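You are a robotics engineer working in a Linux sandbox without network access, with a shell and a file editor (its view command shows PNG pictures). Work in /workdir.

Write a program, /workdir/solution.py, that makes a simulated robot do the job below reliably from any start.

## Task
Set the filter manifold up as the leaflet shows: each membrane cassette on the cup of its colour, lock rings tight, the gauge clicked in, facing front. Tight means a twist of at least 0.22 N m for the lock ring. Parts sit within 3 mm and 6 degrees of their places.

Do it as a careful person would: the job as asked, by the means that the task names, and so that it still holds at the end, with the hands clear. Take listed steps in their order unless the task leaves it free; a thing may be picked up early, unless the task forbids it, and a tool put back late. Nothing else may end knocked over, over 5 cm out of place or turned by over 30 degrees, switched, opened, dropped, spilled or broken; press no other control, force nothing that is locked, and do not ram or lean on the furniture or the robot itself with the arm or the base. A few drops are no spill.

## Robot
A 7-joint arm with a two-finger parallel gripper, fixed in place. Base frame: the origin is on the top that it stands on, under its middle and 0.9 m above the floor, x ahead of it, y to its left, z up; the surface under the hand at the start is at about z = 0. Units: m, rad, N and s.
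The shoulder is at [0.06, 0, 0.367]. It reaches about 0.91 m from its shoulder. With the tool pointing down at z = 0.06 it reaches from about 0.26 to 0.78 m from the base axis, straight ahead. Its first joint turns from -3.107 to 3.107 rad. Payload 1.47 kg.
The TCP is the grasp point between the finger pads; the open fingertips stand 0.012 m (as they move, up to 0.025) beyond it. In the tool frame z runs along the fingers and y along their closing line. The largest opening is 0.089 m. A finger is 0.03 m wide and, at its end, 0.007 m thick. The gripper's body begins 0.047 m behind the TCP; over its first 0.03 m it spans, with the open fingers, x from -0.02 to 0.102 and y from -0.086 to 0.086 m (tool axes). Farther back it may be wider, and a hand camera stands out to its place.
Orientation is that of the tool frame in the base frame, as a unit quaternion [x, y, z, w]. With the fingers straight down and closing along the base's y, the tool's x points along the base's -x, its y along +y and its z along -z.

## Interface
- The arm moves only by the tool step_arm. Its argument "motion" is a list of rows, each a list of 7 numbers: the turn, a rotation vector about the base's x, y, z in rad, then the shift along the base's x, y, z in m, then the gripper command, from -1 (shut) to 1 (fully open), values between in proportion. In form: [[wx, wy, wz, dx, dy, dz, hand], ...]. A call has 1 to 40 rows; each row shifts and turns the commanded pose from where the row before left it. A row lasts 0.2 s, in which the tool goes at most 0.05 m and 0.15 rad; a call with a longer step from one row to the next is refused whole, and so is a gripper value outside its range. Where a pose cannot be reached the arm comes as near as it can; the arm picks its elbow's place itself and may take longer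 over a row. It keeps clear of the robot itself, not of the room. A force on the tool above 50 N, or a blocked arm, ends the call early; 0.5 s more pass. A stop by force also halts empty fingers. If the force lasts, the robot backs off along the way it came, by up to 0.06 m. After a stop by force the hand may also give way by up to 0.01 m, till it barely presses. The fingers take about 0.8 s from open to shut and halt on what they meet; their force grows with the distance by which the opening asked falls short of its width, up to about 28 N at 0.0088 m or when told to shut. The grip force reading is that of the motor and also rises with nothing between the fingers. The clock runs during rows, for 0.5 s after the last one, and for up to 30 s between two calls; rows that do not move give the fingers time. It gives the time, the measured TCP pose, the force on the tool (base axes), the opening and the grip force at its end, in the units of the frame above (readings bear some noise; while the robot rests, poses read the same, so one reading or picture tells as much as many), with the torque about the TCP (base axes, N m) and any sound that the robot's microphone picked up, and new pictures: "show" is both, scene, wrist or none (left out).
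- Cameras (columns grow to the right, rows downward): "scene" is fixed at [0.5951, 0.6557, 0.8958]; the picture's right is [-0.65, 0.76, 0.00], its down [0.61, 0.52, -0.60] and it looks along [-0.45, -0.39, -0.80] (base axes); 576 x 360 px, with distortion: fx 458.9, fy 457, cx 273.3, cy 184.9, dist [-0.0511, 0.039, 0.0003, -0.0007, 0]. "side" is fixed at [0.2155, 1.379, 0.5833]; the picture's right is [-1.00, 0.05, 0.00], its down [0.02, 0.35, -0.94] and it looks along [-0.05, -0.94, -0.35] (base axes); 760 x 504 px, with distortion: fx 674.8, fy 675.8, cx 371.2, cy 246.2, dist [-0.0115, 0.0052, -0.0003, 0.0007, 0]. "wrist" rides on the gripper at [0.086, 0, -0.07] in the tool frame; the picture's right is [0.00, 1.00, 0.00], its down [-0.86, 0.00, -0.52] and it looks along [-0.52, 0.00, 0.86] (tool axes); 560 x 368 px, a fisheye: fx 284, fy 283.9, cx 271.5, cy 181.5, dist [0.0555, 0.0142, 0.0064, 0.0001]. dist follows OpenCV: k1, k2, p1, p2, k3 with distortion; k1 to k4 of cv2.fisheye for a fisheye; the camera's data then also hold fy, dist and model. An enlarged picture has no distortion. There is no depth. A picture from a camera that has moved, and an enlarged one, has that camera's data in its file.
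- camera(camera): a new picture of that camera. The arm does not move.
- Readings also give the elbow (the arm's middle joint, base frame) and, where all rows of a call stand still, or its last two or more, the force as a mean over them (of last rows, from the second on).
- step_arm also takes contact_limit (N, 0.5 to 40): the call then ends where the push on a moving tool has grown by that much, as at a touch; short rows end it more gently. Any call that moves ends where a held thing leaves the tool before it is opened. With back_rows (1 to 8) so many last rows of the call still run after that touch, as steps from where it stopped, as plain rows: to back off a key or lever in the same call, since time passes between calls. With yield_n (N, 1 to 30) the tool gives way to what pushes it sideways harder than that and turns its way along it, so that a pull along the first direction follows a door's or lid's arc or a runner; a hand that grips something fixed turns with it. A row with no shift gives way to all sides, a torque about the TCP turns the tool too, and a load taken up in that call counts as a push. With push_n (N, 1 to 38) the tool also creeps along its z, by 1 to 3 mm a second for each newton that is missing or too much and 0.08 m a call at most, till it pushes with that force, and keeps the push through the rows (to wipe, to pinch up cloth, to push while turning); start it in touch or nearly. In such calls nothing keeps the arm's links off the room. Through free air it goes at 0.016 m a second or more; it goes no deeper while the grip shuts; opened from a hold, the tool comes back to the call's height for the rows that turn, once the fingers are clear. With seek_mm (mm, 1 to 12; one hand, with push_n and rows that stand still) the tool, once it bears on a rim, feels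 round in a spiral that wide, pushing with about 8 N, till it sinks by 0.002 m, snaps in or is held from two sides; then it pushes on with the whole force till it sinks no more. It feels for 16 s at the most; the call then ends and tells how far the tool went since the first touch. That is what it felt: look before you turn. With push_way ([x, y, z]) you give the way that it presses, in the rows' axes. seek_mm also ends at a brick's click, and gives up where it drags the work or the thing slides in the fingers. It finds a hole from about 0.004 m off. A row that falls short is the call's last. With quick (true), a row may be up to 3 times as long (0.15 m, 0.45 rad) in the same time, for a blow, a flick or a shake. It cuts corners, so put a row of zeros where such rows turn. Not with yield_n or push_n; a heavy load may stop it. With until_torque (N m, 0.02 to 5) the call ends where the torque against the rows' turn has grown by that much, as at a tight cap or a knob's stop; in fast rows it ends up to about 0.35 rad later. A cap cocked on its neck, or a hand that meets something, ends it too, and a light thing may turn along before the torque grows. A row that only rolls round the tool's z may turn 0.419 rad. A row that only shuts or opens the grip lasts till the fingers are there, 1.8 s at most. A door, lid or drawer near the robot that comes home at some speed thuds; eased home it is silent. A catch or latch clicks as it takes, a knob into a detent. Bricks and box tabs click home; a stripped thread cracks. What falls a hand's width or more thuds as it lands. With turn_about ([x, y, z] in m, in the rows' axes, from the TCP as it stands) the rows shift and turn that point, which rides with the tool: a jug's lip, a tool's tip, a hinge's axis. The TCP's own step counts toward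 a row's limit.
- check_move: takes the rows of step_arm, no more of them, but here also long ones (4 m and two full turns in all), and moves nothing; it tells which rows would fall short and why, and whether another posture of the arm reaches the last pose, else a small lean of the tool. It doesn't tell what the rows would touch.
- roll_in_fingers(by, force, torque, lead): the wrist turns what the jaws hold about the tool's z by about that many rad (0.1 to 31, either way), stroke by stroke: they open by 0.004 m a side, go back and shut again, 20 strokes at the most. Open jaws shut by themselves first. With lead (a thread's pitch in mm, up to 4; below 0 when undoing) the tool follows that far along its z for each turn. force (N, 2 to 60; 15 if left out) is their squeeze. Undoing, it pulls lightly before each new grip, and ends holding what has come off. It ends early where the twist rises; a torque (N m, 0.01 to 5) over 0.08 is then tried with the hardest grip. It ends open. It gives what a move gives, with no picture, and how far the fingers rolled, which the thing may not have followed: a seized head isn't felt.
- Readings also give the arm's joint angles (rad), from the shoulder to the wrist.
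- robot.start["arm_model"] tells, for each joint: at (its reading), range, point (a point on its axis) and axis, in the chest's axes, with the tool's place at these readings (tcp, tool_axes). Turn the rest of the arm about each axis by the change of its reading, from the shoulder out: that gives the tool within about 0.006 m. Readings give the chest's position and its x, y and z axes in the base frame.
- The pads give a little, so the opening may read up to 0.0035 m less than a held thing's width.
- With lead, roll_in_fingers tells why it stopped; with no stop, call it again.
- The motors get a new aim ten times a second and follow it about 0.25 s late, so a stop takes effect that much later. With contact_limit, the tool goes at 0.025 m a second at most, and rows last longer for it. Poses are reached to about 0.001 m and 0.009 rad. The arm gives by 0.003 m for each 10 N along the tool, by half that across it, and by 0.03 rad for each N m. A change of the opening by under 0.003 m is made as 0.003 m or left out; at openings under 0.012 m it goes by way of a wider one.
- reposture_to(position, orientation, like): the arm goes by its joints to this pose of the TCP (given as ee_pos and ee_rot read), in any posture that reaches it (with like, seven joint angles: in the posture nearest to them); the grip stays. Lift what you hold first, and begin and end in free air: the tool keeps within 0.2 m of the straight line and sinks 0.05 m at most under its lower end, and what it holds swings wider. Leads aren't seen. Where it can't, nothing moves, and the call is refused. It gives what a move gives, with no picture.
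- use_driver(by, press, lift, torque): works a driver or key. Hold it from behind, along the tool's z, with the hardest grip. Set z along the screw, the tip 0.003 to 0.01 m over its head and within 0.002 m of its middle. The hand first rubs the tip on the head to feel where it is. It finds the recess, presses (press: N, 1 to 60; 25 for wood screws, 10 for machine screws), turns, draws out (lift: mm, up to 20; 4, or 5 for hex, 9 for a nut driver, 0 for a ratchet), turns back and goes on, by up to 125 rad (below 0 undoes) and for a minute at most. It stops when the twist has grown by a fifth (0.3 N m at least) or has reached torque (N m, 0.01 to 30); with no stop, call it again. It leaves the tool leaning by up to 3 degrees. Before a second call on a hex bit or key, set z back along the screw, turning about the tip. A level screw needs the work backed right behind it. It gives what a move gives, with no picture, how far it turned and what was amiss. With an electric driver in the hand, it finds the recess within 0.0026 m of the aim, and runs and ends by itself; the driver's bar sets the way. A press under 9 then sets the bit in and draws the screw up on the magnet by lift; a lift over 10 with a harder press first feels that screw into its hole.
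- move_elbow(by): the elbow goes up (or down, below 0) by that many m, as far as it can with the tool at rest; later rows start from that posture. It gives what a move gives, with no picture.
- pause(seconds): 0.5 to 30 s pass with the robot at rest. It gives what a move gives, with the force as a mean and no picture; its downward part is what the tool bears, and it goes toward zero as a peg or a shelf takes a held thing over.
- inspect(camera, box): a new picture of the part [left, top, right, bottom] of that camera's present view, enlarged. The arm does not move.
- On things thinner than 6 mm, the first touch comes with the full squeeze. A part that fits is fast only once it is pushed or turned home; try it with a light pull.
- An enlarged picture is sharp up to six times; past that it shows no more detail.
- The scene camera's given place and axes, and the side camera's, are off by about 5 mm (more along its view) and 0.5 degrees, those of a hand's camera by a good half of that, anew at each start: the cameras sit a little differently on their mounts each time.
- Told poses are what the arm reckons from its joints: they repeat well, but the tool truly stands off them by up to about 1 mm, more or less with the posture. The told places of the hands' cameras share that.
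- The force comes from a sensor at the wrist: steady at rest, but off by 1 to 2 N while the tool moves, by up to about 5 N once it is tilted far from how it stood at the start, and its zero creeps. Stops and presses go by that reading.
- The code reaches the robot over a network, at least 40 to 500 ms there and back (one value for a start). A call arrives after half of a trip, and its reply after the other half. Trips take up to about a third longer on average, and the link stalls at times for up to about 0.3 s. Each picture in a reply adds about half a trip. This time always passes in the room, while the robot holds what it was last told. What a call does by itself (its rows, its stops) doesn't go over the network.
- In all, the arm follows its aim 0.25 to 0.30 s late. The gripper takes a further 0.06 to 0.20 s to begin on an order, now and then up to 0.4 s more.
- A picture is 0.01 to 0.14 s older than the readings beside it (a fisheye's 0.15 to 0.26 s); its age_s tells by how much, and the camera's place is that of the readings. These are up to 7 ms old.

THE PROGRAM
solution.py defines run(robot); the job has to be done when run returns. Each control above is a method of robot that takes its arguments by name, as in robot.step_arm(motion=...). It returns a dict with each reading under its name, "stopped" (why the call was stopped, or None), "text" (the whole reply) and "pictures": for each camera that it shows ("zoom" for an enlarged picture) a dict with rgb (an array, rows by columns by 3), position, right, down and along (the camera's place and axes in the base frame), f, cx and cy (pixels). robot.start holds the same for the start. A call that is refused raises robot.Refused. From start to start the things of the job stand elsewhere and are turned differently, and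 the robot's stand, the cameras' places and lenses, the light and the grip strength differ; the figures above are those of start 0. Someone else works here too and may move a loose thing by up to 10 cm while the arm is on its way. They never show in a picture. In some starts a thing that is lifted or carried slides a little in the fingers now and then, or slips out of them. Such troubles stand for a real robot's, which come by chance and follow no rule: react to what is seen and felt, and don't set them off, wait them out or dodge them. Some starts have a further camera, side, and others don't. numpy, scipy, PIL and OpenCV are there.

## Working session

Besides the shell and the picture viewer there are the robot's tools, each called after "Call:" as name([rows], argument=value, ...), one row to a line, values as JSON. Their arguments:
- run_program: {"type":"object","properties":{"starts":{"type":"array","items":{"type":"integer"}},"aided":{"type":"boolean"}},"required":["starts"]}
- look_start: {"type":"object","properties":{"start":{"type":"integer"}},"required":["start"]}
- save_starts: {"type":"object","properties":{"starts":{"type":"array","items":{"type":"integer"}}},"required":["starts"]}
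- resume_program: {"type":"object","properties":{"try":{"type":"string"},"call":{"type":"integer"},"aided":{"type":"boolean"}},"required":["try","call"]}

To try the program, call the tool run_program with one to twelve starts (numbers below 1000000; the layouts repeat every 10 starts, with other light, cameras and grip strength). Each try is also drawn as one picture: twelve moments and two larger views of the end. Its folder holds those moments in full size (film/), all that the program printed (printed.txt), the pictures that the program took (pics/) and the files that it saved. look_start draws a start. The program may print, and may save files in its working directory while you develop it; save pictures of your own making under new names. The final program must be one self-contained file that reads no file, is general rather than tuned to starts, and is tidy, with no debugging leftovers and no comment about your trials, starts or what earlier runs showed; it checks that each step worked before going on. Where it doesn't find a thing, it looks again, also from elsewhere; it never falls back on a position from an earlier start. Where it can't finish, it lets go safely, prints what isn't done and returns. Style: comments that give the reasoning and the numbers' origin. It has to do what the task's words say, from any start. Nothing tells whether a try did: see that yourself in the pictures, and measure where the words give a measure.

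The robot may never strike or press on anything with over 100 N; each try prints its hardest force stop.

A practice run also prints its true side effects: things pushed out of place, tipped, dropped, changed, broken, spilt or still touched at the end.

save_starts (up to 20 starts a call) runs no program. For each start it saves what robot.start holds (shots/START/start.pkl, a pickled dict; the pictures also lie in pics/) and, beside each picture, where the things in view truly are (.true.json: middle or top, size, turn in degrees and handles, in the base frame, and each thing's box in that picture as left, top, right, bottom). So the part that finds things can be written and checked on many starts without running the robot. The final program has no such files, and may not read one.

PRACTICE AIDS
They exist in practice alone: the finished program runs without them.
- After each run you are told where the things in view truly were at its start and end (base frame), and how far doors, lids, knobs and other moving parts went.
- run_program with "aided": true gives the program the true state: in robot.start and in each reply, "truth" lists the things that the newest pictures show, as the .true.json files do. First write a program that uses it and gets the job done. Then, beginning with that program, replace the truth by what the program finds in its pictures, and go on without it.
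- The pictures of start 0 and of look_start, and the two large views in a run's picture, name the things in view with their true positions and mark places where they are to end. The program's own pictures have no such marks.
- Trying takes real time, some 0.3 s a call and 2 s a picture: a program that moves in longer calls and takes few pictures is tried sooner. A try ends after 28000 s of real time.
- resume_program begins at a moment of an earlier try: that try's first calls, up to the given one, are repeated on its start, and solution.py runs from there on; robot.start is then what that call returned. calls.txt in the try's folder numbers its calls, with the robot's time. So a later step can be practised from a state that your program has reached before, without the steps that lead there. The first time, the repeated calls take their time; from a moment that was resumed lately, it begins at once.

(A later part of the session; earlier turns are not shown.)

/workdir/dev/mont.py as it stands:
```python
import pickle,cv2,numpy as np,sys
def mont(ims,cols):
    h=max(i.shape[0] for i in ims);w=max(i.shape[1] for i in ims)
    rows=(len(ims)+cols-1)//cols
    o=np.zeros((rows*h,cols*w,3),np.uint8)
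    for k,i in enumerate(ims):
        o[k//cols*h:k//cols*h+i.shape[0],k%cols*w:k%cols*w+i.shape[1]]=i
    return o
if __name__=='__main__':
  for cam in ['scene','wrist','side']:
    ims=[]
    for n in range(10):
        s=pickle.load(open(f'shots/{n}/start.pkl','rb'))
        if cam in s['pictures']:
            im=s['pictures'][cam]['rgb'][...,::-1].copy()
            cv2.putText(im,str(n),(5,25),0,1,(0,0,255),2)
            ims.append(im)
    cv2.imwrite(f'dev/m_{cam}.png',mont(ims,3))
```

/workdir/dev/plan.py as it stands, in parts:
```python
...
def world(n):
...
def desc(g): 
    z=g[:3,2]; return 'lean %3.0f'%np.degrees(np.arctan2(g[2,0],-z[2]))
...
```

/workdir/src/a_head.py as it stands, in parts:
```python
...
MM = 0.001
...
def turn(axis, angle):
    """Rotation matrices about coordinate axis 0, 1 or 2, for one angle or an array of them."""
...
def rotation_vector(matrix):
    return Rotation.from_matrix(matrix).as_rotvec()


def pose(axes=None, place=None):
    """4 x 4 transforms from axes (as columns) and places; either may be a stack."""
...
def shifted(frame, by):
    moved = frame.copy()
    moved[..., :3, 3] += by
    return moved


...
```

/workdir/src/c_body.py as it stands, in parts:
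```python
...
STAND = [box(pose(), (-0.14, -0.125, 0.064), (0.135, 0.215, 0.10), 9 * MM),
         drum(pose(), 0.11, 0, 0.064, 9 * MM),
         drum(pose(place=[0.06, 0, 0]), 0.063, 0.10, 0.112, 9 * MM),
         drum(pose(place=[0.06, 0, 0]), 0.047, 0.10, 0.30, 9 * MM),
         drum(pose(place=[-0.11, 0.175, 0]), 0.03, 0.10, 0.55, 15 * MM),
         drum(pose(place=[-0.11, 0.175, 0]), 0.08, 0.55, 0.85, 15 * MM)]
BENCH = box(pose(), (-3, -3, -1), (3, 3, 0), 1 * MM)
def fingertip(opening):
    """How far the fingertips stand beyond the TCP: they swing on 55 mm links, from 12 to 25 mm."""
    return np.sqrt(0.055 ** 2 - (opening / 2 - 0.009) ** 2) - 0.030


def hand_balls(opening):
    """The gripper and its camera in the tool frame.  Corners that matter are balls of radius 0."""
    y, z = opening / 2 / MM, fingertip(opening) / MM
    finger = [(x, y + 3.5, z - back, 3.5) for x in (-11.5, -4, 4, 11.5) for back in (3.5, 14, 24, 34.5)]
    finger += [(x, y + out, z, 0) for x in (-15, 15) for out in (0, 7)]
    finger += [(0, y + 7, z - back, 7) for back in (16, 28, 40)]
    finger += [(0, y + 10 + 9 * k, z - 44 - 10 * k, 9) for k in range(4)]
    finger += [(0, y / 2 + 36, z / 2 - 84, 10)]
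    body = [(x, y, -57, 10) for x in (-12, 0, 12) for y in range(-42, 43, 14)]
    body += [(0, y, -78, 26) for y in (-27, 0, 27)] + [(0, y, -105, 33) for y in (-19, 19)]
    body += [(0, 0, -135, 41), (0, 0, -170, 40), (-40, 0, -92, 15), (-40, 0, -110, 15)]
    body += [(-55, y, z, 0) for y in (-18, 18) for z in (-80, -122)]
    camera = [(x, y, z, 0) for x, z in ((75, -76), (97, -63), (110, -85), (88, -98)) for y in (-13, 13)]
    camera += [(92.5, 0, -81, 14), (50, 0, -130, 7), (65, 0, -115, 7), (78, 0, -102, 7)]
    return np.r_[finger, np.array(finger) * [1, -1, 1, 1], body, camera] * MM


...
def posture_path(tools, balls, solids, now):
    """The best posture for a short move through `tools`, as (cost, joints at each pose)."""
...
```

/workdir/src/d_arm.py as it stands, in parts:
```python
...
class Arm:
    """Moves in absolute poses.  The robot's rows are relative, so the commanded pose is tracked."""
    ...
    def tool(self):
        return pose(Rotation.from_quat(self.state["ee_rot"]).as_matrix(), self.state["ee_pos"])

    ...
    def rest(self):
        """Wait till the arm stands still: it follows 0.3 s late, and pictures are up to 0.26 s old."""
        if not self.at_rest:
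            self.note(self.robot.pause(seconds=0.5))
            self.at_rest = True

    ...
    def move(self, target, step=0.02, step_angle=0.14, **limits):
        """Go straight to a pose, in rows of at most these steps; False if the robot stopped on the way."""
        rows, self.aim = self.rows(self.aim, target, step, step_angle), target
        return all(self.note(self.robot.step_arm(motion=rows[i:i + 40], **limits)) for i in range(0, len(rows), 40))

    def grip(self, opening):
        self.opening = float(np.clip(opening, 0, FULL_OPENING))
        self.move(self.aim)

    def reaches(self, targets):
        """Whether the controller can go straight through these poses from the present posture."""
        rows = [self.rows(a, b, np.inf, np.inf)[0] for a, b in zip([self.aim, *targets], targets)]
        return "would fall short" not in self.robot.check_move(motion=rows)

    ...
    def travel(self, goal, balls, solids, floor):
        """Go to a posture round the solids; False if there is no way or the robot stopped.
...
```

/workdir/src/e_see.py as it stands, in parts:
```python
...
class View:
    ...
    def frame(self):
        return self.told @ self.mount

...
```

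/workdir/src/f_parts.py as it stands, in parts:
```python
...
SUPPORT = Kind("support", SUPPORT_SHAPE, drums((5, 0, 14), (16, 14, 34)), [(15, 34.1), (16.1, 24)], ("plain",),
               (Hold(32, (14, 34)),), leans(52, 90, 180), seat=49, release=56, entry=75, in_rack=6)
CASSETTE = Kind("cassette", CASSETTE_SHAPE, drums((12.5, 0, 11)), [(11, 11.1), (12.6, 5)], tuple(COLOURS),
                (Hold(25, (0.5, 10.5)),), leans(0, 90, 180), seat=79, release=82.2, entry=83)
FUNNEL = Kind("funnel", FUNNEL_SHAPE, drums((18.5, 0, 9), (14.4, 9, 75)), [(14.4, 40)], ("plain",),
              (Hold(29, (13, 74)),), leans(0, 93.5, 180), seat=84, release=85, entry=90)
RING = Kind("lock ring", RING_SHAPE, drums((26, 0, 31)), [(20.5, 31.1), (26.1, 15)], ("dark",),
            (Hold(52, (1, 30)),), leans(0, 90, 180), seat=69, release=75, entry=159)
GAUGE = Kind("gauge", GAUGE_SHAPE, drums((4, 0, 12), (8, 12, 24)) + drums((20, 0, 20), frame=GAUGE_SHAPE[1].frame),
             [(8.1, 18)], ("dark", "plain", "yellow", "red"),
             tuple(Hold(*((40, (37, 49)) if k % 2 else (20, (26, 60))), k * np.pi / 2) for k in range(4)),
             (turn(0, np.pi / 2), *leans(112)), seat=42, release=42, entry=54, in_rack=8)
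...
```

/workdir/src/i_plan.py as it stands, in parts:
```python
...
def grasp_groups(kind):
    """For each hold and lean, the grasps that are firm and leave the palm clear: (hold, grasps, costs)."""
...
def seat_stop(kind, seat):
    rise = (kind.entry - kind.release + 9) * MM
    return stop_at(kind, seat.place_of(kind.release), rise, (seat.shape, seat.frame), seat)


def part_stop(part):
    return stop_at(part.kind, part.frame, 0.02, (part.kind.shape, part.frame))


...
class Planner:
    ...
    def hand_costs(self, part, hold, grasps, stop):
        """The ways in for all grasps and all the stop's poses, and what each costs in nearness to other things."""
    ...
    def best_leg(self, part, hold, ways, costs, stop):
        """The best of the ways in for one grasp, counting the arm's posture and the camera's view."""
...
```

```bash
cd /workdir; cat src/g_survey.py src/h_eye.py src/i_plan.py
```

```text
# ---------------------------------------------------------------------------------------------
# Finding things in wide pictures.
# ---------------------------------------------------------------------------------------------
def triangulate(views):
    """Points in space for the printed or patterned spots that two pictures share, and where they were seen from."""
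    sift, spots, points = cv2.SIFT_create(contrastThreshold=0.012), [], [np.zeros((0, 6))]
    for view in views:
        keys, marks = sift.detectAndCompute(cv2.cvtColor(view.rgb, cv2.COLOR_RGB2GRAY), None)
        rays = view.rays(np.array([key.pt for key in keys]).reshape(-1, 2))
        free = view.shows(view.eye + 0.2 * rays)
        if free.sum() > 2:
            spots.append((view.eye, rays[free], marks[free]))
    for (eye_a, rays_a, marks_a), (eye_b, rays_b, marks_b) in combinations(spots, 2):
        pairs = np.array([(m.queryIdx, m.trainIdx) for m, n in cv2.BFMatcher().knnMatch(marks_a, marks_b, k=2)
                          if m.distance < 0.85 * n.distance], int).reshape(-1, 2)
        a, b = rays_a[pairs[:, 0]], rays_b[pairs[:, 1]]
        normal, base = np.cross(a, b), eye_b - eye_a
        sine = np.linalg.norm(normal, axis=1) + 1e-9
        depth = np.sum(np.cross(base, b) * normal, 1) / sine ** 2
        meet = (sine > 0.2) & (np.abs(normal @ base) / sine < 5 * MM) & (depth > 0.08) & (depth < 0.8)
        points.append(np.c_[eye_a + depth[:, None] * a, eye_a + 0 * a][meet])
    return np.hsplit(np.concatenate(points), 2)


def find_leaflets(views):
    """Solids for the leaflets: sheets of 420 x 300 mm that stand on the bench and lean back by 28 degrees."""
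    lean, solids = np.radians(28), []
    yaws, lines = np.radians(np.arange(0, 360, 1.5)), np.arange(0.15, 1.0, 0.004)
    points, eyes = triangulate(views)
    left = (points[:, 2] > 0.03) & (points[:, 2] < 0.28)
    while True:
        points, eyes = points[left], eyes[left]
        # For each way of facing, every point votes for the line on which its sheet would stand.
        feet = np.c_[-np.sin(yaws), np.cos(yaws), np.full(len(yaws), -np.tan(lean))] @ points.T
        votes = np.array([np.convolve(np.histogram(row, lines)[0], [1, 2, 3, 2, 1], "same") for row in feet])
        facing, line = np.unravel_index(votes.argmax(), votes.shape)
        frame = pose(turn(2, yaws[facing])) @ pose(turn(0, -lean), [0, lines[line] + 0.002, 0])
        x, y, z = carry(np.linalg.inv(frame), points).T
        along = np.sort(x[np.abs(y) < 0.012])
        if len(along) < 20:
            return solids
        first = along[np.argmax(np.searchsorted(along, along + 0.42) - np.arange(len(along)))]
        sheet = (x >= first) & (x < first + 0.42) & (np.abs(y) < 0.012)
        low, high = np.percentile(x[sheet], [1, 99])
        unseen = np.clip(0.42 - (high - low), 0.015, 0.06)
        left = (np.abs(y) > 0.05) | (x < low - 0.1) | (x > high + 0.1)
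        if np.sum(z[sheet] > 0.11) >= max(8, 0.15 * sheet.sum()):  # only a leaflet is that tall
            solids.append(box(frame, (low - unseen, 0, 0), (high + unseen, 0.1, 0.3), 10 * MM))
            left &= ~blocks(solids[-1], eyes + unit(points - eyes), eyes)  # its look-alike panels give false points


# The bench is mapped in 5 mm cells and searched in squares of 10 x 10 cells, as far as the arm reaches.
MAP = np.stack(np.meshgrid(np.arange(-50, 200), np.arange(-190, 190), [2], indexing="ij"), -1)[:, :, 0] * 5 * MM


def squares(cells):
    return cells.reshape(len(cells) // 10, 10, -1, 10, *cells.shape[2:]).swapaxes(1, 2).reshape(-1, 100, *cells.shape[2:])


SPOTS = squares(MAP).mean(1) * [1, 1, 0]


def clutter(views):
    """How strong the edges are in each cell: under 0.2 on bare bench, over 0.5 on things, NaN if unseen."""
    total, weight = np.zeros(MAP.shape[:2]), np.zeros(MAP.shape[:2])
    for view in views:
        nearness = view.shows(MAP.reshape(-1, 3)).reshape(total.shape) / np.sum((MAP - view.eye) ** 2, -1)
        strength = sample(view.edges(1.4)[0], view.project(MAP))[..., 0]
        total += nearness * np.minimum(np.sqrt(strength) / 0.08, 1)
        weight += nearness
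    return np.where(weight > 0, cv2.GaussianBlur(total / np.maximum(weight, 1e-9), (0, 0), 1.5), np.nan)


def bare_spots(cells, beside):
    """Spots with 45 mm of bare bench all round, on the same bare stretch as one of the places `beside`."""
    room = cv2.distanceTransform(np.uint8(cells < 0.3), cv2.DIST_L2, 5) * 5 * MM
    stretches = cv2.connectedComponents(np.uint8(room > 0.01))[1]
    near = np.min([np.linalg.norm(MAP - place, axis=-1) for place in beside], 0) < 0.07
    bare = np.isin(stretches, stretches[near]) & (room > 0.045)
    return MAP[::4, ::4][bare[::4, ::4]] * [1, 1, 0]


def shade(views, shape, frame, skin, share=0.25):
    """'red', 'yellow', 'blue', 'dark' or 'plain'.  Hues lie so far apart that a colour cast doesn't matter."""
    hue, saturation, brightness = paint(views, shape, frame, skin).T
    coloured = (saturation > 0.33) & (brightness > 0.2)
    if coloured.sum() > share * len(hue):
        return max(COLOURS, key=lambda name: np.cos(np.radians(hue[coloured] - COLOURS[name])).sum())
    return "plain" if len(hue) and np.median(brightness) > 0.5 else "dark"


def best_views(views, point, count):
    seeing = [view for view in views if view.shows(point + grid(0.015, 0.015), 6).mean() > 0.6]
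    return sorted(seeing, key=lambda view: view.pixel_size(point))[:count]


def scan(views, shape, middle, rests, spots, suits, most):
    """The best poses of a shape that lies in one of the `rests` at one of the spots and that `suits`."""
    def strongest(found, count):
        kept = []
        for score, frame in sorted(found, key=lambda item: -item[0]):
            apart = [np.linalg.norm(carry(frame - other, [middle, 2 * middle]), axis=1).max() for _, other in kept]
            if len(kept) < count and score > 0.15 and min(apart, default=1) > 0.015 and suits(frame):
                kept.append((score, frame))
        return kept

    found = []
    for spot in spots:
        near = best_views(views, spot + carry(rests[0], [middle])[0], 3)
        found += [climb(near, shape, shifted(rest, spot), [(28, 4)]) for rest in rests]
    return strongest([climb(views, shape, frame, [(6, 2)]) for _, frame in strongest(found, 2 * most)], most)


def find_manifold(views, spots):
    """The manifold's pose and its cups' colours from barb to port, or None: three coloured bands in a row."""
    def band(frame):  # from above it is a thin sickle, and the camera may still be a few mm off
        return shade(views, CUP_SHAPE, frame, [(21.4, 59), (21.4, 54), (21.4, 49), (25, 49)], share=0.025)

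    cups = scan(views, CUP_SHAPE, 0.06 * UP, [pose()], spots, lambda frame: band(frame) in COLOURS, 10)
    rows = []
    for (_, first), (_, second) in permutations(cups, 2):
        span = (second - first)[:3, 3]
        for count in (1, 2):  # the two are neighbours or the two ends
            if abs(np.linalg.norm(span) - count * CUP_SPACING) < 0.012:
                start = pose(turn(2, np.arctan2(span[1], span[0])), first[:3, 3])
                fits = [climb(views, CUP_SHAPE, shifted(start, i * span / count), [(6, 2)]) for i in range(3)]
                colours = [band(at) for _, at in fits]
                if set(colours) == set(COLOURS):
                    rows.append((sum(score for score, _ in fits), [at[:3, 3] for _, at in fits], colours))
    if not rows:
        return None
    _, places, colours = max(rows, key=lambda row: row[0])
    ways = []
    for step in (1, -1):
        frame = in_line(places[::step])
        port = climb(views, PORT_SHAPE, frame @ pose(place=[PORT_OFFSET, 0, 0]), [(4, 2)])
        brass = shade(views, PORT_SHAPE, port[1], [(7.5, 54.1)]) == "yellow"
        ways.append((port[0] + brass, frame, colours[::step]))
    return max(ways, key=lambda way: way[0])[1:]


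# ---------------------------------------------------------------------------------------------
# The wrist camera.
# ---------------------------------------------------------------------------------------------
class Eye:
    """Takes pictures with the arm at rest and measures things in them."""

    def __init__(self, arm, bench):
        self.arm, self.bench = arm, bench
        self.mount = pose()
        self.drifts = []
        self.lens = arm.robot.camera(camera="wrist")["pictures"]["wrist"]

    def view_from(self, tool, opening):
        """The camera as it would stand with the tool there, for working out what it would see."""
        right, down, along, position = (tool @ CAMERA_ON_TOOL)[:3].T
        picture = dict(self.lens, right=right, down=down, along=along, position=position)
        return View(picture, opening, self.mount, self.bench.leaflets)

    def developed(self, picture):
        """The camera's told place is steadily about 1 mm off the tool's, which is what the arm goes by."""
        self.drifts.append(picture["position"] - (self.arm.tool @ CAMERA_ON_TOOL)[:3, 3])
        picture = dict(picture, position=picture["position"] - np.mean(self.drifts[-20:], 0))
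        return View(picture, self.arm.width, self.mount, self.bench.leaflets)

    def wide(self):
        self.arm.rest()
        return self.developed(self.arm.robot.camera(camera="wrist")["pictures"]["wrist"])

    def close(self, point, radius):
        """An enlarged picture of a ball of this radius round a point."""
        self.arm.rest()
        view = self.view_from(self.arm.tool, self.arm.width)
        half = np.clip(1.1 * radius / view.pixel_size(point), 31, 170)  # 31 px: the sixfold limit of detail
        middle = np.clip(view.project(point), half, view.size - half)
        reply = self.arm.robot.inspect(camera="wrist", box=np.r_[middle - half, middle + half].tolist())
        return self.developed(reply["pictures"]["zoom"])

    def calibrate(self, sightings, places):
        """Work out the camera's mount, and the places, from (number of a place, view, where it appeared).

        A sighting is good to 0.4 mm across the line of sight and 1 mm along it; the mount is told to
        2.5 mm and 0.3 degrees, and things stand on the bench, at z = 0, to the arm's 0.5 mm.
        """
        seen = [(i, view.told, carry(np.linalg.inv(view.frame), [point])[0]) for i, view, point in sightings]

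        def unpack(x):
            return nudged(pose(), x[:6] * np.repeat([2.5 * MM, 0.005], 3)), places + x[6:].reshape(-1, 3) * MM

        def misses(x):
            mount, moved = unpack(x)
            found = [x[:6], moved[:, 2] / (0.5 * MM)]
            for i, told, local in seen:
                miss = carry(np.linalg.inv(told @ mount), moved[i:i + 1])[0] - local
                depth = miss @ unit(local) * unit(local)
                found.append(2 * np.arcsinh(((miss - depth) / (0.4 * MM) + depth / MM) / 2))
            return np.concatenate(found)

        self.mount[:], places = unpack(least_squares(misses, np.zeros(6 + places.size)).x)
        return places


def turned(kind, frame, axis, angle):
    """A part's pose after a turn about an axis through its middle."""
    middle = carry(frame, [kind.middle])[0]
    return pose(rotation(angle * axis), middle) @ shifted(frame, -middle)


def locate(views, kind, frame, reach, others, yaws=(0,)):
    """Measure a part that rests within `reach` mm of a pose, give or take a turn; returns (pose, quality)."""
    upright = kind is not GAUGE and abs(frame[2, 2]) > 0.99
    tries = [climb(views, kind.shape, turned(kind, frame, UP, yaw), [(reach, 1.5), (1.5, 0.5)], others=others)
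             for yaw in ((0,) if upright else yaws)]
    frame = max(tries, key=lambda item: item[0])[1]
    return refine(views, kind.shape, frame, freedom(2, 0.7, 0.015, 0 if upright else 0.08), others)


def dial_side_up(views, frame):
    """The gauge's pose with the white dial, not the black back, on its -y side."""
    case = GAUGE_SHAPE[1].frame
    front, back = (np.sum(paint(views, GAUGE_SHAPE, frame, [(12, z)], case)[:, 2].clip(0, 0.7) - 0.35) for z in (20.1, -0.1))
    return frame if front >= back else frame @ pose(turn(2, np.pi))


# ---------------------------------------------------------------------------------------------
# Choosing grasps.  A grasp is the tool's pose in the part's frame.  The hand may lean about the
# fingers' closing line by any angle, which serves beside the stand, far out, and for fallen parts.
# ---------------------------------------------------------------------------------------------
FINGER_GAP = 6 * MM  # between a part and each open finger; parts are measured to about 1 mm
SQUEEZE = 10 * MM  # asking for 8.8 mm less than a part's width gives the full grip
CLEAR_HEIGHT = 0.095  # the tallest loose part, a funnel, is 75 mm high
SPINS = pose(turn(2, np.radians(range(0, 360, 15))))


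@cache
def grasp_groups(kind):
    """For each hold and lean, the grasps that are firm and leave the palm clear: (hold, grasps, costs)."""
    groups = []
    for hold in kind.holds:
        width = hold.width * MM
        axis = np.arange(*hold.band, 0.5)[:, None] * MM * UP
        for lean in np.radians(range(-150, 151, 15)):
            # The part's axis passes through one of these points of the pad, at any height.
            pads = np.array([(x, 0, -back) for x, back in ((0, 0), (-9, 0), (9, 0), (0, 8), (0, 16))]) * MM
            pads = pads[:1 if lean == 0 else 5] + fingertip(width) * UP
            heights = np.arange(hold.band[0] - 4, hold.band[1], 1.0 if lean == 0 else 2.0) * MM
            axes = turn(2, hold.spin) @ turn(1, np.pi + lean)
            grasps = pose(axes, (heights[:, None, None] * UP - pads @ axes.T).reshape(-1, 3))
            x, _, z = np.moveaxis(carry(np.linalg.inv(grasps), axis) - fingertip(width) * UP, -1, 0)
            touch = (np.abs(x) < PAD_HALF_WIDTH - MM) & (z < 0) & (z > 2 * MM - PAD_LENGTH)
            length = touch.sum(1) * 0.5 * MM
            centre = (touch @ axis[:, 2]) / np.maximum(touch.sum(1), 1)
            costs = 1.3 * abs(lean) + 6 * MM / (length + MM) + 8 * np.abs(centre - kind.middle[2])
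            costs += 15 * np.abs(np.sum(touch * x, 1)) / np.maximum(touch.sum(1), 1)
            palm = hand_gap(grasps, hand_balls(width + 2 * FINGER_GAP), kind.bulk)
            good = (length >= (9 if hold.width == 40 else 4) * MM) & (palm > 0)
            if good.any():
                groups.append((hold, grasps[good], costs[good]))
    return sorted(groups, key=lambda group: group[2].min())


@dataclass(eq=False)
class Stop:
    """Where a part is picked up or put down: the poses it may have there, and how far it must rise to be free."""
    frames: np.ndarray
    rise: float
    landmark: tuple = None  # (shape, pose) of what the camera should see there
    seat: Seat = None


def stop_at(kind, frames, rise, landmark=None, seat=None):
    frames = np.reshape(frames, (-1, 1, 4, 4))
    return Stop((frames if kind is GAUGE else frames @ SPINS).reshape(-1, 4, 4), rise, landmark, seat)


def seat_stop(kind, seat):
    rise = (kind.entry - kind.release + 9) * MM
    return stop_at(kind, seat.place_of(kind.release), rise, (seat.shape, seat.frame), seat)


def part_stop(part):
    return stop_at(part.kind, part.frame, 0.02, (part.kind.shape, part.frame))


def way_in(tools, rise):
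    """Four poses for each tool pose: hovering over all loose things, halfway, straight above, and itself."""
    above = shifted(tools, rise * UP)
    hover = shifted(above, -max(0.06 - rise, 0.015) * tools[..., :3, 2])
    hover[..., 2, 3] = np.maximum(hover[..., 2, 3], CLEAR_HEIGHT + 0.025)
    return np.stack([hover, (hover + above) / 2, above, tools], -3)


@dataclass(eq=False)
class Leg:
    """The way in to a stop: the tool's poses, the posture at the first of them, and the part's pose at the last."""
    cost: float
    tools: np.ndarray
    joints: np.ndarray
    frame: np.ndarray


class Planner:
    def __init__(self, arm, eye, bench):
        self.arm, self.eye, self.bench = arm, eye, bench
        self.refused = []  # tool poses that the robot would not go to

    def hand_costs(self, part, hold, grasps, stop):
        """The ways in for all grasps and all the stop's poses, and what each costs in nearness to other things."""
        solids, balls = self.bench.solids(part), hand_balls(hold.width * MM + 2 * FINGER_GAP)
        ways = way_in(stop.frames @ grasps[:, None], stop.rise)
        # What the part stands on is meant to be close.  The tips stand further out once they have closed.
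        under = [solid for solid in solids if solid.distance(stop.frames[0, :3, 3]) < 0.03 or solid is BENCH]
        shut = hand_balls(hold.width * MM)
        costs = np.where(hand_gap(ways[:, :, 3], np.r_[balls, shut[shut[:, 3] == 0]], under) < 0, np.inf, 0.0)
        free = np.isfinite(costs)
        room = hand_gap(ways[free], balls, [solid for solid in solids if solid not in under]).min(1, initial=1)
        carried = (ways @ np.linalg.inv(grasps)[:, None, None])[free][:, :2]
        room = np.minimum(room, hand_gap(carried, np.c_[part.kind.corners, 0 * part.kind.corners[:, 0]], solids).min(1) + 0.006)
        costs[free] = 1.5 * crowding(room, 0.012)
        for tool in self.refused:
            costs[np.abs(ways[:, :, 3] - tool).max((-1, -2)) < 0.02] = np.inf
        return ways, costs

    def best_leg(self, part, hold, ways, costs, stop):
        """The best of the ways in for one grasp, counting the arm's posture and the camera's view."""
        opening, best = hold.width * MM + 2 * FINGER_GAP, Leg(np.inf, None, None, None)
        free = np.flatnonzero(np.isfinite(costs))
        rough = costs[free] + rough_postures(ways[free][:, ::3], self.arm.joints)[1].min(-1).max(-1)
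        for i, estimate in sorted(zip(free, rough), key=lambda item: item[1])[:10]:
            if estimate >= best.cost:
                break
            cost, joints = posture_path(ways[i], hand_balls(opening), self.bench.solids(part), self.arm.joints)
            if np.isfinite(cost) and stop.landmark:
                others = self.bench.shapes(stop.frames[0, :3, 3], stop.seat or part)
                share = self.eye.view_from(ways[i, 0], opening).outline(*stop.landmark, 5 * MM, others)[2]
                cost += 3 * max(0.8 - share, 0)
            if cost + costs[i] < best.cost:
                best = Leg(cost + costs[i], ways[i], joints[0], stop.frames[i])
        return best

    def leg(self, part, hold, grasp, stop):
        """The way to put a held part down at a stop, or None."""
        ways, costs = self.hand_costs(part, hold, grasp[None], stop)
        leg = self.best_leg(part, hold, ways[0], costs[0], stop) if np.isfinite(costs).any() else None
        return leg if leg and np.isfinite(leg.cost) else None

    def transfer(self, part, start, goal):
        """The best grasp that serves at both stops, as (hold, grasp, leg at the start), or None."""
        best, least = None, np.inf
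        for hold, grasps, costs in grasp_groups(part.kind):
            if least < costs.min() + 1.0:  # two legs cost about 1 at the best
                break
            ends = []
            for stop in (start, goal):
                ways, more = self.hand_costs(part, hold, grasps, stop)
                free = np.isfinite(more).any(1)
                ends = [(w[free], m[free], s) for w, m, s in ends + [(ways, more, stop)]]
                grasps, costs = grasps[free], costs[free]
                if not free.any():
                    break
            # A higher grasp often clears more turns of the hand, and so more postures of the arm.
            promise = costs + sum(more.min(1, initial=9) + np.isinf(more).mean(1) for _, more, _ in ends)
            widest = np.argsort(sum(np.isinf(more).mean(1) for _, more, _ in ends) + 0.01 * costs)
            for i in dict.fromkeys([*np.argsort(promise)[:1], *widest[:1]]):
                first = self.best_leg(part, hold, ends[0][0][i], ends[0][1][i], start)
                if costs[i] + first.cost < least:
                    total = costs[i] + first.cost + self.best_leg(part, hold, ends[1][0][i], ends[1][1][i], goal).cost
                    if total < least:
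                        best, least = (hold, grasps[i], first), total
        return best

    def stroke(self, seat, part):
        """The longest turn of an upright hand round a lock ring, as (tool pose at its start, angle, hover posture).

        The pads take the ring's top 7 mm, which keeps the palm 2 mm above the funnel with the ring home.
        """
        opening = RING.holds[0].width * MM + 2 * FINGER_GAP
        balls, solids = hand_balls(opening), self.bench.solids(part)
        tools = seat.place_of(RING.seat + 24) @ SPINS[::-1] @ pose(turn(1, np.pi), fingertip(RING.holds[0].width * MM) * UP)
        costs = crowding(hand_gap(tools, balls, [s for s in solids if s.distance(seat.place_of(100)[:3, 3]) > 0.01]), 0.008)
        for tool in self.refused:
            costs[np.abs(tools - tool).max((-1, -2)) < 0.02] = np.inf
        options = []
        for steps in (12, 9, 6, 4, 2):
            for first in range(len(tools)):
                turns = np.arange(first, first + steps + 1) % len(tools)
                if np.isfinite(costs[turns]).all():
                    path = np.array([shifted(tools[first], 0.075 * UP), *tools[turns]])
                    cost, joints = posture_path(path, balls, solids, self.arm.joints)
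                    options.append((cost + costs[turns].max() + 6 / steps, first, steps, joints))
            best = min(options, key=lambda option: option[0], default=[np.inf])
            if best[0] < 6 / steps + 1.5:
                break
        return (tools[best[1]], np.radians(15 * best[2]), best[3][0]) if np.isfinite(best[0]) else None
```

```bash
cd /workdir; ls dev; cat dev/env.py dev/L.py dev/plan.py dev/t.py dev/exp.sh dev/v.py; ls runs shots
```

```text
F3.pkl
L.py
cal.py
cal2.py
env.py
exp.sh
fit1.py
fit2.py
he3.npy
he3b.npy
k0.py
lib0.py
lib1.py
m_scene.png
m_side.png
m_wrist.png
meas.py
mont.py
plan.py
r.py
sv.py
t.py
t2.py
truths.py
v.png
v.py
v1.png
v2.png
import pickle,glob,json,sys,time
sys.path.insert(0,'/workdir/dev'); from mont import mont; import L
exec(''.join(open(f).read() for f in sorted(glob.glob('/workdir/src/[a-y]_*.py'))))
np.set_printoptions(precision=4,suppress=True,linewidth=200)
def zview(f,mount):
    c=pickle.load(open(f,'rb')); return View(c,c['w'],mount)
def overlay(v,items,k=1,spacing=1.5*MM,others=()):
    im=cv2.resize(v.rgb[...,::-1].copy(),None,fx=k,fy=k,interpolation=cv2.INTER_CUBIC)
    for shape,frame in items:
        P,n,s=v.outline(shape,frame,spacing,others)
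        for u in v.project(P): cv2.circle(im,tuple(int(round(a*8)) for a in (u+.5)*k-.5),8,(0,255,0),-1,cv2.LINE_AA,3)
    return im

def survey(n,mount=None): return [View(p,p['width'],pose() if mount is None else mount) for p in pickle.load(open(L.SURV[n],'rb'))]
import json,glob,pickle,numpy as np
def things(s):
    T=[]
    for k in (s%10,s%10+10):
      for f in glob.glob(f'/workdir/shots/{k}/pics/*.true.json'):
        for t in json.load(open(f))['things']:
            if not any(u['name']==t['name'] and np.allclose(u['centre'],t['centre'],atol=.003) for u in T): T.append(t)
    return T
SURV={n:f'/workdir/runs/02{0 if n<3 else 1}_start{n if n<3 else n+10}/survey.pkl' for n in range(10)}
exec(open('/workdir/dev/env.py').read())
class FA:
    joints=np.array([0,-.3,0,2.3,0,1.1,0]); robot=None
def world(n):
    T=L.things(n); B=Bench(); V=survey(n); B.leaflets=find_leaflets(V)
    m=[t for t in T if t['name']=='filter manifold'][0]; M=B.manifold=pose(turn(2,np.radians(m['yaw'])),[*m['centre'][:2],0])@pose(place=[.01,0,0])
    B.seats=[Seat(c,M@pose(place=[x,0,0]),[]) for c,x in (('blue',-.09),('yellow',0),('red',.09),('port',.142))]
    for k in (SUPPORT,CASSETTE,FUNNEL,RING,GAUGE):
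        for t in T:
            if t['name'].endswith(k.name):
                B.loose.append(Part(k,pose(turn(2,np.radians(t['yaw'])),[*t['centre'][:2],k.in_rack*MM]),t['name'].split()[0]))
                if k.in_rack: B.holes.append(np.array([*t['centre'][:2],0]))
    E=Eye.__new__(Eye); E.bench=B; E.mount=pose(); E.lens=pickle.load(open(L.SURV[n],'rb'))[0]
    return B,Planner(FA(),E,B)
def desc(g): 
    z=g[:3,2]; return 'lean %3.0f'%np.degrees(np.arctan2(g[2,0],-z[2]))
if __name__=='__main__':
  for n in map(int,sys.argv[1:]):
    B,P=world(n); print('==',n)
    for k in (SUPPORT,CASSETTE,FUNNEL,RING,GAUGE):
        s=k.name[:4]+': '
        for seat in (B.seats[3:] if k is GAUGE else B.seats[:3]):
            part=[p for p in B.loose if p.kind is k and (k is not CASSETTE or p.shade==seat.name)][0]
            t=time.time(); r=P.transfer(part,part_stop(part),seat_stop(k,seat)); t=time.time()-t
            if r:
                hold,g,leg=r; l2=P.leg(part,hold,g,seat_stop(k,seat)); low=carry(g,hand_balls(hold.width*MM)[hand_balls(hold.width*MM)[:,3]==0][:4,:3])[:,2].min()
                s+=f'[{desc(g)} low {low*1000:.0f} {leg.cost:.1f} {l2.cost:.1f} {t:.0f}s'
            else: s+=f'[NONE {t:.0f}s'
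            B.loose.remove(part)
            if k is RING:
                t=time.time(); r=P.stroke(seat,None); s+=' stroke '+(f'{np.degrees(r[1]):.0f}' if r else 'NONE')+f' {time.time()-t:.0f}s'
            s+='] '; seat.stack.append(k)
        print(s,flush=True)
exec(open('/workdir/dev/env.py').read())
for n in map(int,sys.argv[1:]):
    V=survey(n); t=time.time(); Lf=find_leaflets(V); T=L.things(n)
    for v in V: v.screens+=Lf
    c=clutter(V); sp=SPOTS[(squares(c)>.35).any(1)&(np.linalg.norm(SPOTS-[.06,0,0],axis=1)<.9)]
    m=[t for t in T if t['name']=='filter manifold'][0]; M=pose(turn(2,np.radians(m['yaw'])),[*m['centre'][:2],0])@pose(place=[.01,0,0])
    F,col=find_manifold(V,sp); d=np.linalg.inv(M)@F
    print(n,len(Lf),len(sp),col,(d[:3,3]*1000).round(1),np.degrees(rotation_vector(d[:3,:3])[2]).round(1),round(time.time()-t,1))
    B=Bench(); B.manifold=F
    for k in (CASSETTE,RING,SUPPORT,FUNNEL):
        t=time.time(); S=B.things()+Lf
        ok=lambda f: min(s.distance(carry(f,[k.middle]))[0] for s in S)>.006 and shade(V,k.shape,f,k.skin) in k.shades
        R=scan(V,k.shape,k.middle,[pose(place=[0,0,k.in_rack*MM])],sp,ok,5)
        tr=np.array([t['centre'][:2] for t in T if t['name'].endswith(k.name)])
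        d=[np.linalg.norm(tr-f[:2,3],axis=1).min()*1000 for s,f in R]
        B.loose+=[Part(k,f,'') for (s,f),e in zip(R,d) if e<15]
        print('  ',k.name,' '.join('%.2f'%s+('(%.0f)'%e if e<15 else 'x') for (s,f),e in zip(R,d)),round(time.time()-t,1))
#!/bin/bash
# usage: exp.sh "a b c d" < experiment
cd /workdir; : > solution.py; for p in $1; do cat src/${p}_*.py >> solution.py; done
cat >> solution.py <<'X'

import pickle, time
np.set_printoptions(precision=4,suppress=True,linewidth=200)
X
cat >> solution.py
import sys,glob,cv2
sys.path.insert(0,'/workdir/dev')
from mont import *
# usage: v.py cols scale files...
cols=int(sys.argv[1]); sc=float(sys.argv[2]); fs=sys.argv[3:]
ims=[]
for f in fs:
    i=cv2.imread(f)
    if 'leaf' in f: i=i[::-1,::-1].copy()
    i=cv2.resize(i,None,fx=sc,fy=sc,interpolation=cv2.INTER_AREA if sc<1 else cv2.INTER_CUBIC)
    cv2.putText(i,f.split('/')[-1][:-4],(3,14),0,0.45,(0,0,255),1)
    ims.append(i)
cv2.imwrite('/workdir/dev/v.png',mont(ims,cols))
runs:
002_start7
003_start7
004_start2
005_start0
006_start0
007_start3
008_start3
009_start3
010_start3
011_start3
012_start3
013_start3
014_start3
015_start3
016_start3
017_start3
018_start3
019_start11
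020_start0
020_start1
020_start2
021_start13
021_start14
021_start15
021_start16
021_start17
021_start18
021_start19
022_start3
023_start3
024_start3

shots:
0
1
10
11
12
13
14
15
16
17
18
19
2
3
4
5
6
7
8
9
```

View /workdir/start0/pics/000_scene.png

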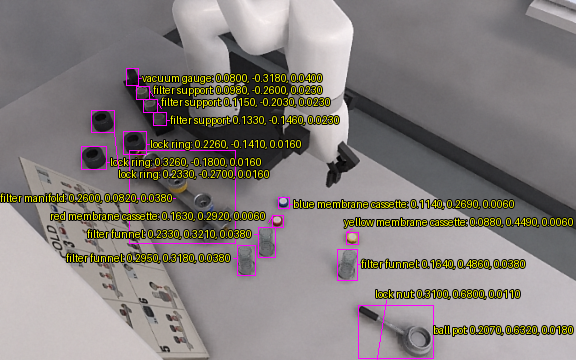

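```bash
cd /workdir; (OMP_NUM_THREADS=1 python dev/plan.py 0 1 2 4 5 > /tmp/p1.txt 2>&1 &) ; OMP_NUM_THREADS=1 python dev/plan.py 6 7 8 9 3 > /tmp/p2.txt 2>&1; sleep 20; cat /tmp/p1.txt /tmp/p2.txt
```

```text
== 0
supp: [lean -15 low 18 1.2 0.2 2s] [lean -15 low 22 0.3 0.3 2s] [lean -15 low 22 0.3 0.6 2s] 
cass: [lean -15 low 3 0.2 0.2 1s] [lean -15 low 3 0.2 0.3 1s] [lean  -0 low 1 0.2 1.2 2s] 
funn: [lean  -0 low 28 0.2 0.5 3s] [lean -15 low 16 0.2 0.2 12s] [lean -15 low 16 0.2 0.4 10s] 
lock: [lean -15 low 17 0.2 0.3 3s stroke 180 1s] [lean -15 low 17 0.1 0.4 4s stroke 135 2s] [lean -15 low 17 0.2 0.6 4s stroke 135 2s] 
gaug: [lean  -0 low 29 0.2 1.2 1s] 
== 1
supp: [lean -15 low 18 1.1 0.1 1s] [lean -15 low 22 0.3 0.2 1s] [lean -15 low 22 0.2 0.7 2s] 
cass: [lean -15 low 3 0.8 0.2 0s] [lean -15 low 3 0.2 0.1 1s] [lean  -0 low 1 0.3 1.2 1s] 
funn: [lean  -0 low 20 0.1 0.1 2s] [lean  -0 low 20 0.2 1.1 2s] [lean -15 low 16 0.2 0.6 9s] 
lock: [lean  -0 low 17 0.5 0.3 1s stroke 180 1s] [lean -15 low 17 0.1 0.3 3s stroke 135 2s] [lean -30 low 9 0.3 0.6 13s stroke 135 2s] 
gaug: [lean -15 low 22 0.2 0.8 1s] 
== 2
supp: [lean  -0 low 21 0.2 0.1 1s] [lean  -0 low 21 0.2 0.1 0s] [lean  15 low 22 0.2 0.1 1s] 
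cass: [lean  -0 low 1 0.2 0.1 1s] [lean  15 low 3 0.9 0.2 1s] [lean  15 low 3 0.9 0.1 1s] 
funn: [lean  -0 low 20 0.2 0.1 2s] [lean  -0 low 20 0.2 0.1 1s] [lean -15 low 49 0.2 0.1 10s] 
lock: [lean  -0 low 17 0.2 0.2 1s stroke 180 1s] [lean  -0 low 17 0.2 0.2 1s stroke 180 1s] [lean  30 low 9 0.4 0.4 6s stroke 180 1s] 
gaug: [NONE 2s] 
== 4
supp: [lean -30 low 21 0.2 0.2 2s] [lean -30 low 21 0.4 0.1 2s] [lean  15 low 18 0.8 0.5 2s] 
cass: [lean  -0 low 1 0.2 0.1 0s] [lean  -0 low 1 0.2 0.1 1s] [lean  -0 low 1 0.2 0.3 0s] 
funn: [lean  -0 low 20 0.2 0.1 3s] [lean  -0 low 20 0.1 0.1 2s] [lean  -0 low 20 0.2 0.3 6s] 
lock: [lean -15 low 17 0.3 0.3 4s stroke 180 1s] [lean  -0 low 17 0.7 0.3 1s stroke 180 1s] [lean -15 low 13 0.2 0.3 2s stroke 180 1s] 
gaug: [lean -45 low 15 1.5 0.4 1s] 
== 5
supp: [lean  -0 low 21 1.0 0.1 0s] [lean  -0 low 21 1.2 0.1 1s] [lean -30 low 21 0.6 0.1 2s] 
cass: [lean  -0 low 1 0.2 0.1 0s] [lean  -0 low 1 0.2 0.1 1s] [lean  -0 low 1 0.2 0.1 1s] 
funn: [lean  -0 low 20 0.2 0.1 2s] [lean  -0 low 20 0.2 0.1 3s] [lean  -0 low 20 0.2 0.1 2s] 
lock: [lean  -0 low 17 0.2 0.2 1s stroke 180 1s] [lean  -0 low 17 0.5 0.2 1s stroke 180 1s] [lean -15 low 17 0.2 0.2 1s stroke 180 1s] 
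gaug: [lean  15 low 46 1.1 0.5 1s] 
== 6
supp: [lean -15 low 18 0.8 0.2 2s] [lean -30 low 21 0.2 0.1 2s] [lean -30 low 21 0.3 0.2 2s] 
cass: [lean  -0 low 1 0.2 1.0 1s] [lean  -0 low 1 0.2 1.2 1s] [lean -15 low 3 0.3 0.7 0s] 
funn: [lean  -0 low 20 0.2 1.0 3s] [lean -15 low 16 0.2 0.6 13s] [lean -15 low 16 0.2 0.8 10s] 
lock: [lean -15 low 17 0.2 0.4 4s stroke 135 2s] [lean -15 low 17 0.2 0.8 8s stroke 135 2s] [lean -30 low 9 0.2 0.3 9s stroke 135 1s] 
gaug: [lean  -0 low 29 0.2 1.2 1s] 
== 7
supp: [lean -15 low 18 0.2 0.2 1s] [lean -15 low 22 0.2 0.2 1s] [lean  -0 low 21 0.2 0.1 0s] 
cass: [lean -15 low 3 0.2 0.2 0s] [lean  -0 low 1 0.2 0.6 1s] [lean  -0 low 1 0.9 0.1 0s] 
funn: [lean  -0 low 20 0.2 0.8 2s] [lean  -0 low 20 0.2 0.6 2s] [lean  -0 low 20 0.1 0.1 2s] 
lock: [lean -15 low 17 0.2 0.3 4s stroke 135 2s] [lean  -0 low 17 0.1 0.9 1s stroke 180 1s] [lean  -0 low 17 0.1 0.6 1s stroke 180 1s] 
gaug: [lean  -0 low 25 0.6 0.3 0s] 
== 8
supp: [lean -15 low 22 0.2 0.1 1s] [lean  -0 low 21 0.2 0.3 1s] [lean  -0 low 21 0.2 0.2 1s] 
cass: [lean -15 low 3 1.1 0.1 1s] [lean  -0 low 1 0.3 0.3 1s] [lean  -0 low 1 0.8 0.2 1s] 
funn: [lean -15 low 16 0.1 0.1 11s] [lean -15 low 46 0.4 0.2 15s] [lean  -0 low 20 0.1 0.2 5s] 
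lock: [lean -15 low 17 0.2 0.5 4s stroke 135 2s] [lean  -0 low 17 0.1 1.0 4s stroke 135 2s] [lean -15 low 17 0.3 0.3 8s stroke 180 1s] 
gaug: [lean  -0 low 29 0.2 0.2 0s] 
== 9
supp: [lean -15 low 18 1.0 0.2 1s] [lean  15 low 18 0.8 0.4 2s] [lean -15 low 18 0.9 0.3 2s] 
cass: [lean  -0 low 1 0.2 0.1 1s] [lean  -0 low 1 0.2 0.2 1s] [lean -15 low 3 0.2 0.3 1s] 
funn: [lean  -0 low 20 0.1 0.1 4s] [lean  -0 low 20 0.2 0.2 2s] [lean -15 low 16 0.2 0.2 12s] 
lock: [lean  -0 low 17 0.2 0.3 1s stroke 180 1s] [lean  -0 low 18 0.2 0.3 1s stroke 180 1s] [lean -15 low 17 0.2 0.5 2s stroke 90 0s] 
gaug: [NONE 1s] 
== 3
supp: [lean  -0 low 21 0.9 0.1 0s] [lean  -0 low 21 0.5 0.5 1s] [lean  -0 low 21 0.2 0.6 0s] 
cass: [lean  -0 low 1 0.2 0.1 1s] [lean  -0 low 1 0.3 0.5 1s] [lean -15 low 3 0.2 0.2 1s] 
funn: [lean  -0 low 20 0.1 0.1 2s] [lean  -0 low 20 0.1 0.5 4s] [lean  -0 low 20 0.1 0.6 3s] 
lock: [lean  -0 low 17 0.2 0.3 1s stroke 180 1s] [lean  -0 low 17 0.2 0.7 1s stroke 180 1s] [lean  -0 low 17 0.2 0.8 2s stroke 180 1s] 
gaug: [lean  -0 low 25 0.3 0.5 0s] 
```

```bash
cd /workdir; sed -i 's/for x in (-15, 15) for out in (0, 7)\]/for x in (-15, -7, 0, 7, 15) for out in (0, 7)]/' src/c_body.py
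cat > dev/t2.py <<'E'
__name__='x'; exec(open('/workdir/dev/plan.py').read())
for n in (2,9):
    B,P=world(n)
    for s in B.seats[:3]: s.stack+=[SUPPORT,CASSETTE,FUNNEL,RING]
    g=[p for p in B.loose if p.kind is GAUGE][0]; B.loose=[g]
    print(n,'gauge',g.frame[:3,3],np.degrees(rotation_vector(g.frame[:3,:3])[2]),'port',B.seats[3].frame[:3,3],np.degrees(rotation_vector(B.manifold[:3,:3])[2]), B.holes)
    for name,stop in (('pick',part_stop(g)),('seat',seat_stop(GAUGE,B.seats[3]))):
        out=[]
        for hold,gr,c in grasp_groups(GAUGE):
            ways,more=P.hand_costs(g,hold,gr,stop); fr=np.flatnonzero(np.isfinite(more).any(1))
            if len(fr):
                legs=[P.best_leg(g,hold,ways[i],more[i],stop).cost for i in fr[::max(1,len(fr)//4)]]
                out.append(f'{np.degrees(hold.spin):.0f}/{desc((pose(turn(2,-hold.spin))@gr[0]))}:{len(fr)}:{min(legs):.1f}')
        print(name,out)
E
python dev/t2.py; python dev/v.py 2 1.3 shots/2/pics/000_scene.png shots/9/pics/000_scene.png
```

```text
2 gauge [ 0.727 -0.473  0.008] -26.0 port [ 0.6109 -0.2188  0.    ] -24.000000000000004 [array([ 0.566, -0.394,  0.   ]), array([ 0.62, -0.42,  0.  ]), array([ 0.673, -0.447,  0.   ]), array([ 0.727, -0.473,  0.   ])]
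pick ['0/lean  -0:34:inf', '180/lean  -0:34:inf', '90/lean  -0:8:inf', '270/lean  -0:8:inf', '0/lean -15:82:inf', '0/lean  15:82:inf', '180/lean -15:82:inf', '180/lean  15:82:inf', '90/lean -15:27:inf', '90/lean  15:27:inf', '270/lean -15:27:inf', '270/lean  15:27:inf', '0/lean -30:77:0.4', '0/lean  30:77:inf', '180/lean -30:45:inf', '180/lean  30:77:0.3', '90/lean  30:24:inf', '270/lean  30:24:inf', '90/lean -30:24:inf', '270/lean -30:24:inf', '0/lean -45:72:0.4', '180/lean  45:71:0.4', '90/lean  45:22:inf', '270/lean -45:22:inf', '180/lean  60:67:0.4', '0/lean -60:4:0.7', '90/lean  60:19:inf', '270/lean -60:12:inf', '180/lean  75:38:0.9']
seat ['0/lean  -0:34:0.9', '180/lean  -0:34:0.1', '0/lean -15:12:2.8', '0/lean  15:85:1.2', '180/lean -15:85:0.2', '180/lean  15:13:0.4', '0/lean  30:83:inf', '180/lean -30:83:inf', '180/lean -45:81:inf', '0/lean  45:80:inf', '0/lean  60:80:inf', '180/lean -60:80:inf', '0/lean  75:64:inf', '180/lean -75:41:inf', '0/lean  90:38:inf', '0/lean 105:15:inf']
9 gauge [ 0.179 -0.162  0.008] -87.00000000000001 port [0.1665 0.1423 0.    ] -109.0 [array([0.169, 0.018, 0.   ]), array([ 0.172, -0.042,  0.   ]), array([ 0.176, -0.102,  0.   ]), array([ 0.179, -0.162,  0.   ])]
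pick ['0/lean  -0:34:0.9', '180/lean  -0:34:0.9', '90/lean  -0:8:1.0', '270/lean  -0:8:1.0', '0/lean -15:48:1.6', '0/lean  15:82:0.9', '180/lean -15:82:0.4', '180/lean  15:48:1.8', '90/lean -15:12:1.0', '90/lean  15:27:0.7', '270/lean -15:27:0.7', '270/lean  15:12:1.0', '0/lean -30:9:2.6', '0/lean  30:77:0.9', '180/lean -30:77:0.2', '180/lean  30:8:2.6', '90/lean  30:24:0.7', '270/lean -30:24:0.2', '180/lean -45:72:0.3', '0/lean  45:71:0.8', '90/lean  45:22:0.7', '270/lean -45:22:0.2', '0/lean  60:67:0.8', '180/lean -60:49:0.3', '90/lean  60:23:0.7', '270/lean -60:15:0.2', '0/lean  75:66:0.8', '90/lean  75:24:0.8', '0/lean  90:12:0.9']
seat []
```

```bash
cd /workdir; dev/exp.sh 'a b c d' <<'E'
def run(robot):
    arm=Arm(robot)
    arm.move(shifted(arm.tool,[0,0,.3-arm.tool[2,3]]))
    port=np.array([.1665,.1423,0]); 
    for spin in (0,180):
        t=pose(turn(2,np.radians(-109+spin))@turn(1,np.pi),port+[0,0,.2])
        low=shifted(t,[0,0,-.085])
        c,J=posture_path(np.array([t,low]),hand_balls(.03),STAND,arm.joints)
        print(spin,c,None if J is None else J[0])
        if not np.isfinite(c): continue
        print(arm.travel(J[0],hand_balls(.0888),STAND+[BENCH],.16))
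        for w in (.02,.026,.032):
            arm.grip(w); arm.rest()
            out=[]
            for tip in range(106,70,-3):
                z=tip*MM+fingertip(.02)
                out.append((tip,int(arm.reaches([shifted(t,[0,0,z-.2])]))))
            print(w,out)
        rows=arm.rows(arm.aim,shifted(t,[0,0,-.1]),9,9); print(robot.check_move(motion=rows)['text'])
E
```

```text
(no output)
```

Call:
run_program(starts=[19])

```text
start 19: the program ran to its end; ended at 50 s after 92 calls; force stops 0; side effects: none; picture: runs/025_start19/film.png
truly, at the start (base frame, m): filter manifold middle [0.216, 0.286, 0.038], turned -109.0 degrees; filter support middle [0.169, 0.018, 0.023], turned -87.0 degrees; blue membrane cassette middle [0.238, 0.593, 0.006], turned -102.0 degrees; filter funnel middle [0.388, 0.511, 0.038], turned -109.0 degrees; filter support middle [0.172, -0.042, 0.023], turned -87.0 degrees; yellow membrane cassette middle [0.089, 0.51, 0.006], turned -58.0 degrees; filter funnel middle [0.355, 0.608, 0.038], turned -115.0 degrees; filter support middle [0.176, -0.102, 0.023], turned -87.0 degrees; red membrane cassette middle [0.198, 0.533, 0.006], turned -104.0 degrees; filter funnel middle [0.303, 0.543, 0.038], turned -57.0 degrees; lock ring middle [0.344, 0.027, 0.016], turned -81.0 degrees; lock ring middle [0.422, 0.012, 0.016], turned -109.0 degrees; lock ring middle [0.274, -0.168, 0.016], turned -121.0 degrees; vacuum gauge middle [0.179, -0.162, 0.04], turned -87.0 degrees
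truly, at the end (base frame, m): filter manifold middle [0.216, 0.286, 0.038], turned -109.0 degrees; filter support middle [0.169, 0.018, 0.023], turned -87.0 degrees; blue membrane cassette middle [0.238, 0.593, 0.006], turned -102.0 degrees; filter funnel middle [0.388, 0.511, 0.038], turned -109.0 degrees; filter support middle [0.172, -0.042, 0.023], turned -87.0 degrees; yellow membrane cassette middle [0.089, 0.51, 0.006], turned -58.0 degrees; filter funnel middle [0.355, 0.608, 0.038], turned -115.0 degrees; filter support middle [0.176, -0.102, 0.023], turned -87.0 degrees; red membrane cassette middle [0.198, 0.533, 0.006], turned -104.0 degrees; filter funnel middle [0.303, 0.543, 0.038], turned -57.0 degrees; lock ring middle [0.344, 0.027, 0.016], turned -81.0 degrees; lock ring middle [0.422, 0.012, 0.016], turned -109.0 degrees; lock ring middle [0.274, -0.168, 0.016], turned -121.0 degrees; vacuum gauge middle [0.179, -0.162, 0.04], turned -87.0 degrees; stem holder middle [0.174, -0.072, 0.01], turned -87.0 degrees
0 1.4228003669344689 [-1.0093  0.5204  2.2405  2.7655  2.5697 -0.8043 -2.6597]
True
0.02 [(106, 1), (103, 1), (100, 1), (97, 1), (94, 1), (91, 1), (88, 1), (85, 1), (82, 1), (79, 1), (76, 1), (73, 1)]
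0.026 [(106, 1), (103, 1), (100, 1), (97, 1), (94, 1), (91, 0), (88, 0), (85, 0), (82, 0), (79, 0), (76, 0), (73, 0)]
0.032 [(106, 1), (103, 1), (100, 1), (97, 1), (94, 0), (91, 0), (88, 0), (85, 0), (82, 0), (79, 0), (76, 0), (73, 0)]
would fall short: row 1 (row 1: the arm would meet the robot's body; short by 0.02 m and 0.0 rad; no clear posture reaches the last pose from here)
180 1.4551510414534412 [-0.9823  0.5402  2.2254  2.7697  2.547  -0.8159  0.5132]
True
0.02 [(106, 1), (103, 1), (100, 1), (97, 1), (94, 1), (91, 1), (88, 1), (85, 1), (82, 1), (79, 1), (76, 1), (73, 1)]
0.026 [(106, 1), (103, 1), (100, 1), (97, 1), (94, 1), (91, 0), (88, 0), (85, 0), (82, 0), (79, 0), (76, 0), (73, 0)]
0.032 [(106, 1), (103, 1), (100, 1), (97, 1), (94, 0), (91, 0), (88, 0), (85, 0), (82, 0), (79, 0), (76, 0), (73, 0)]
would fall short: row 1 (row 1: the arm would meet the robot's body; short by 0.036 m and 0.0 rad; no clear posture reaches the last pose from here)
```

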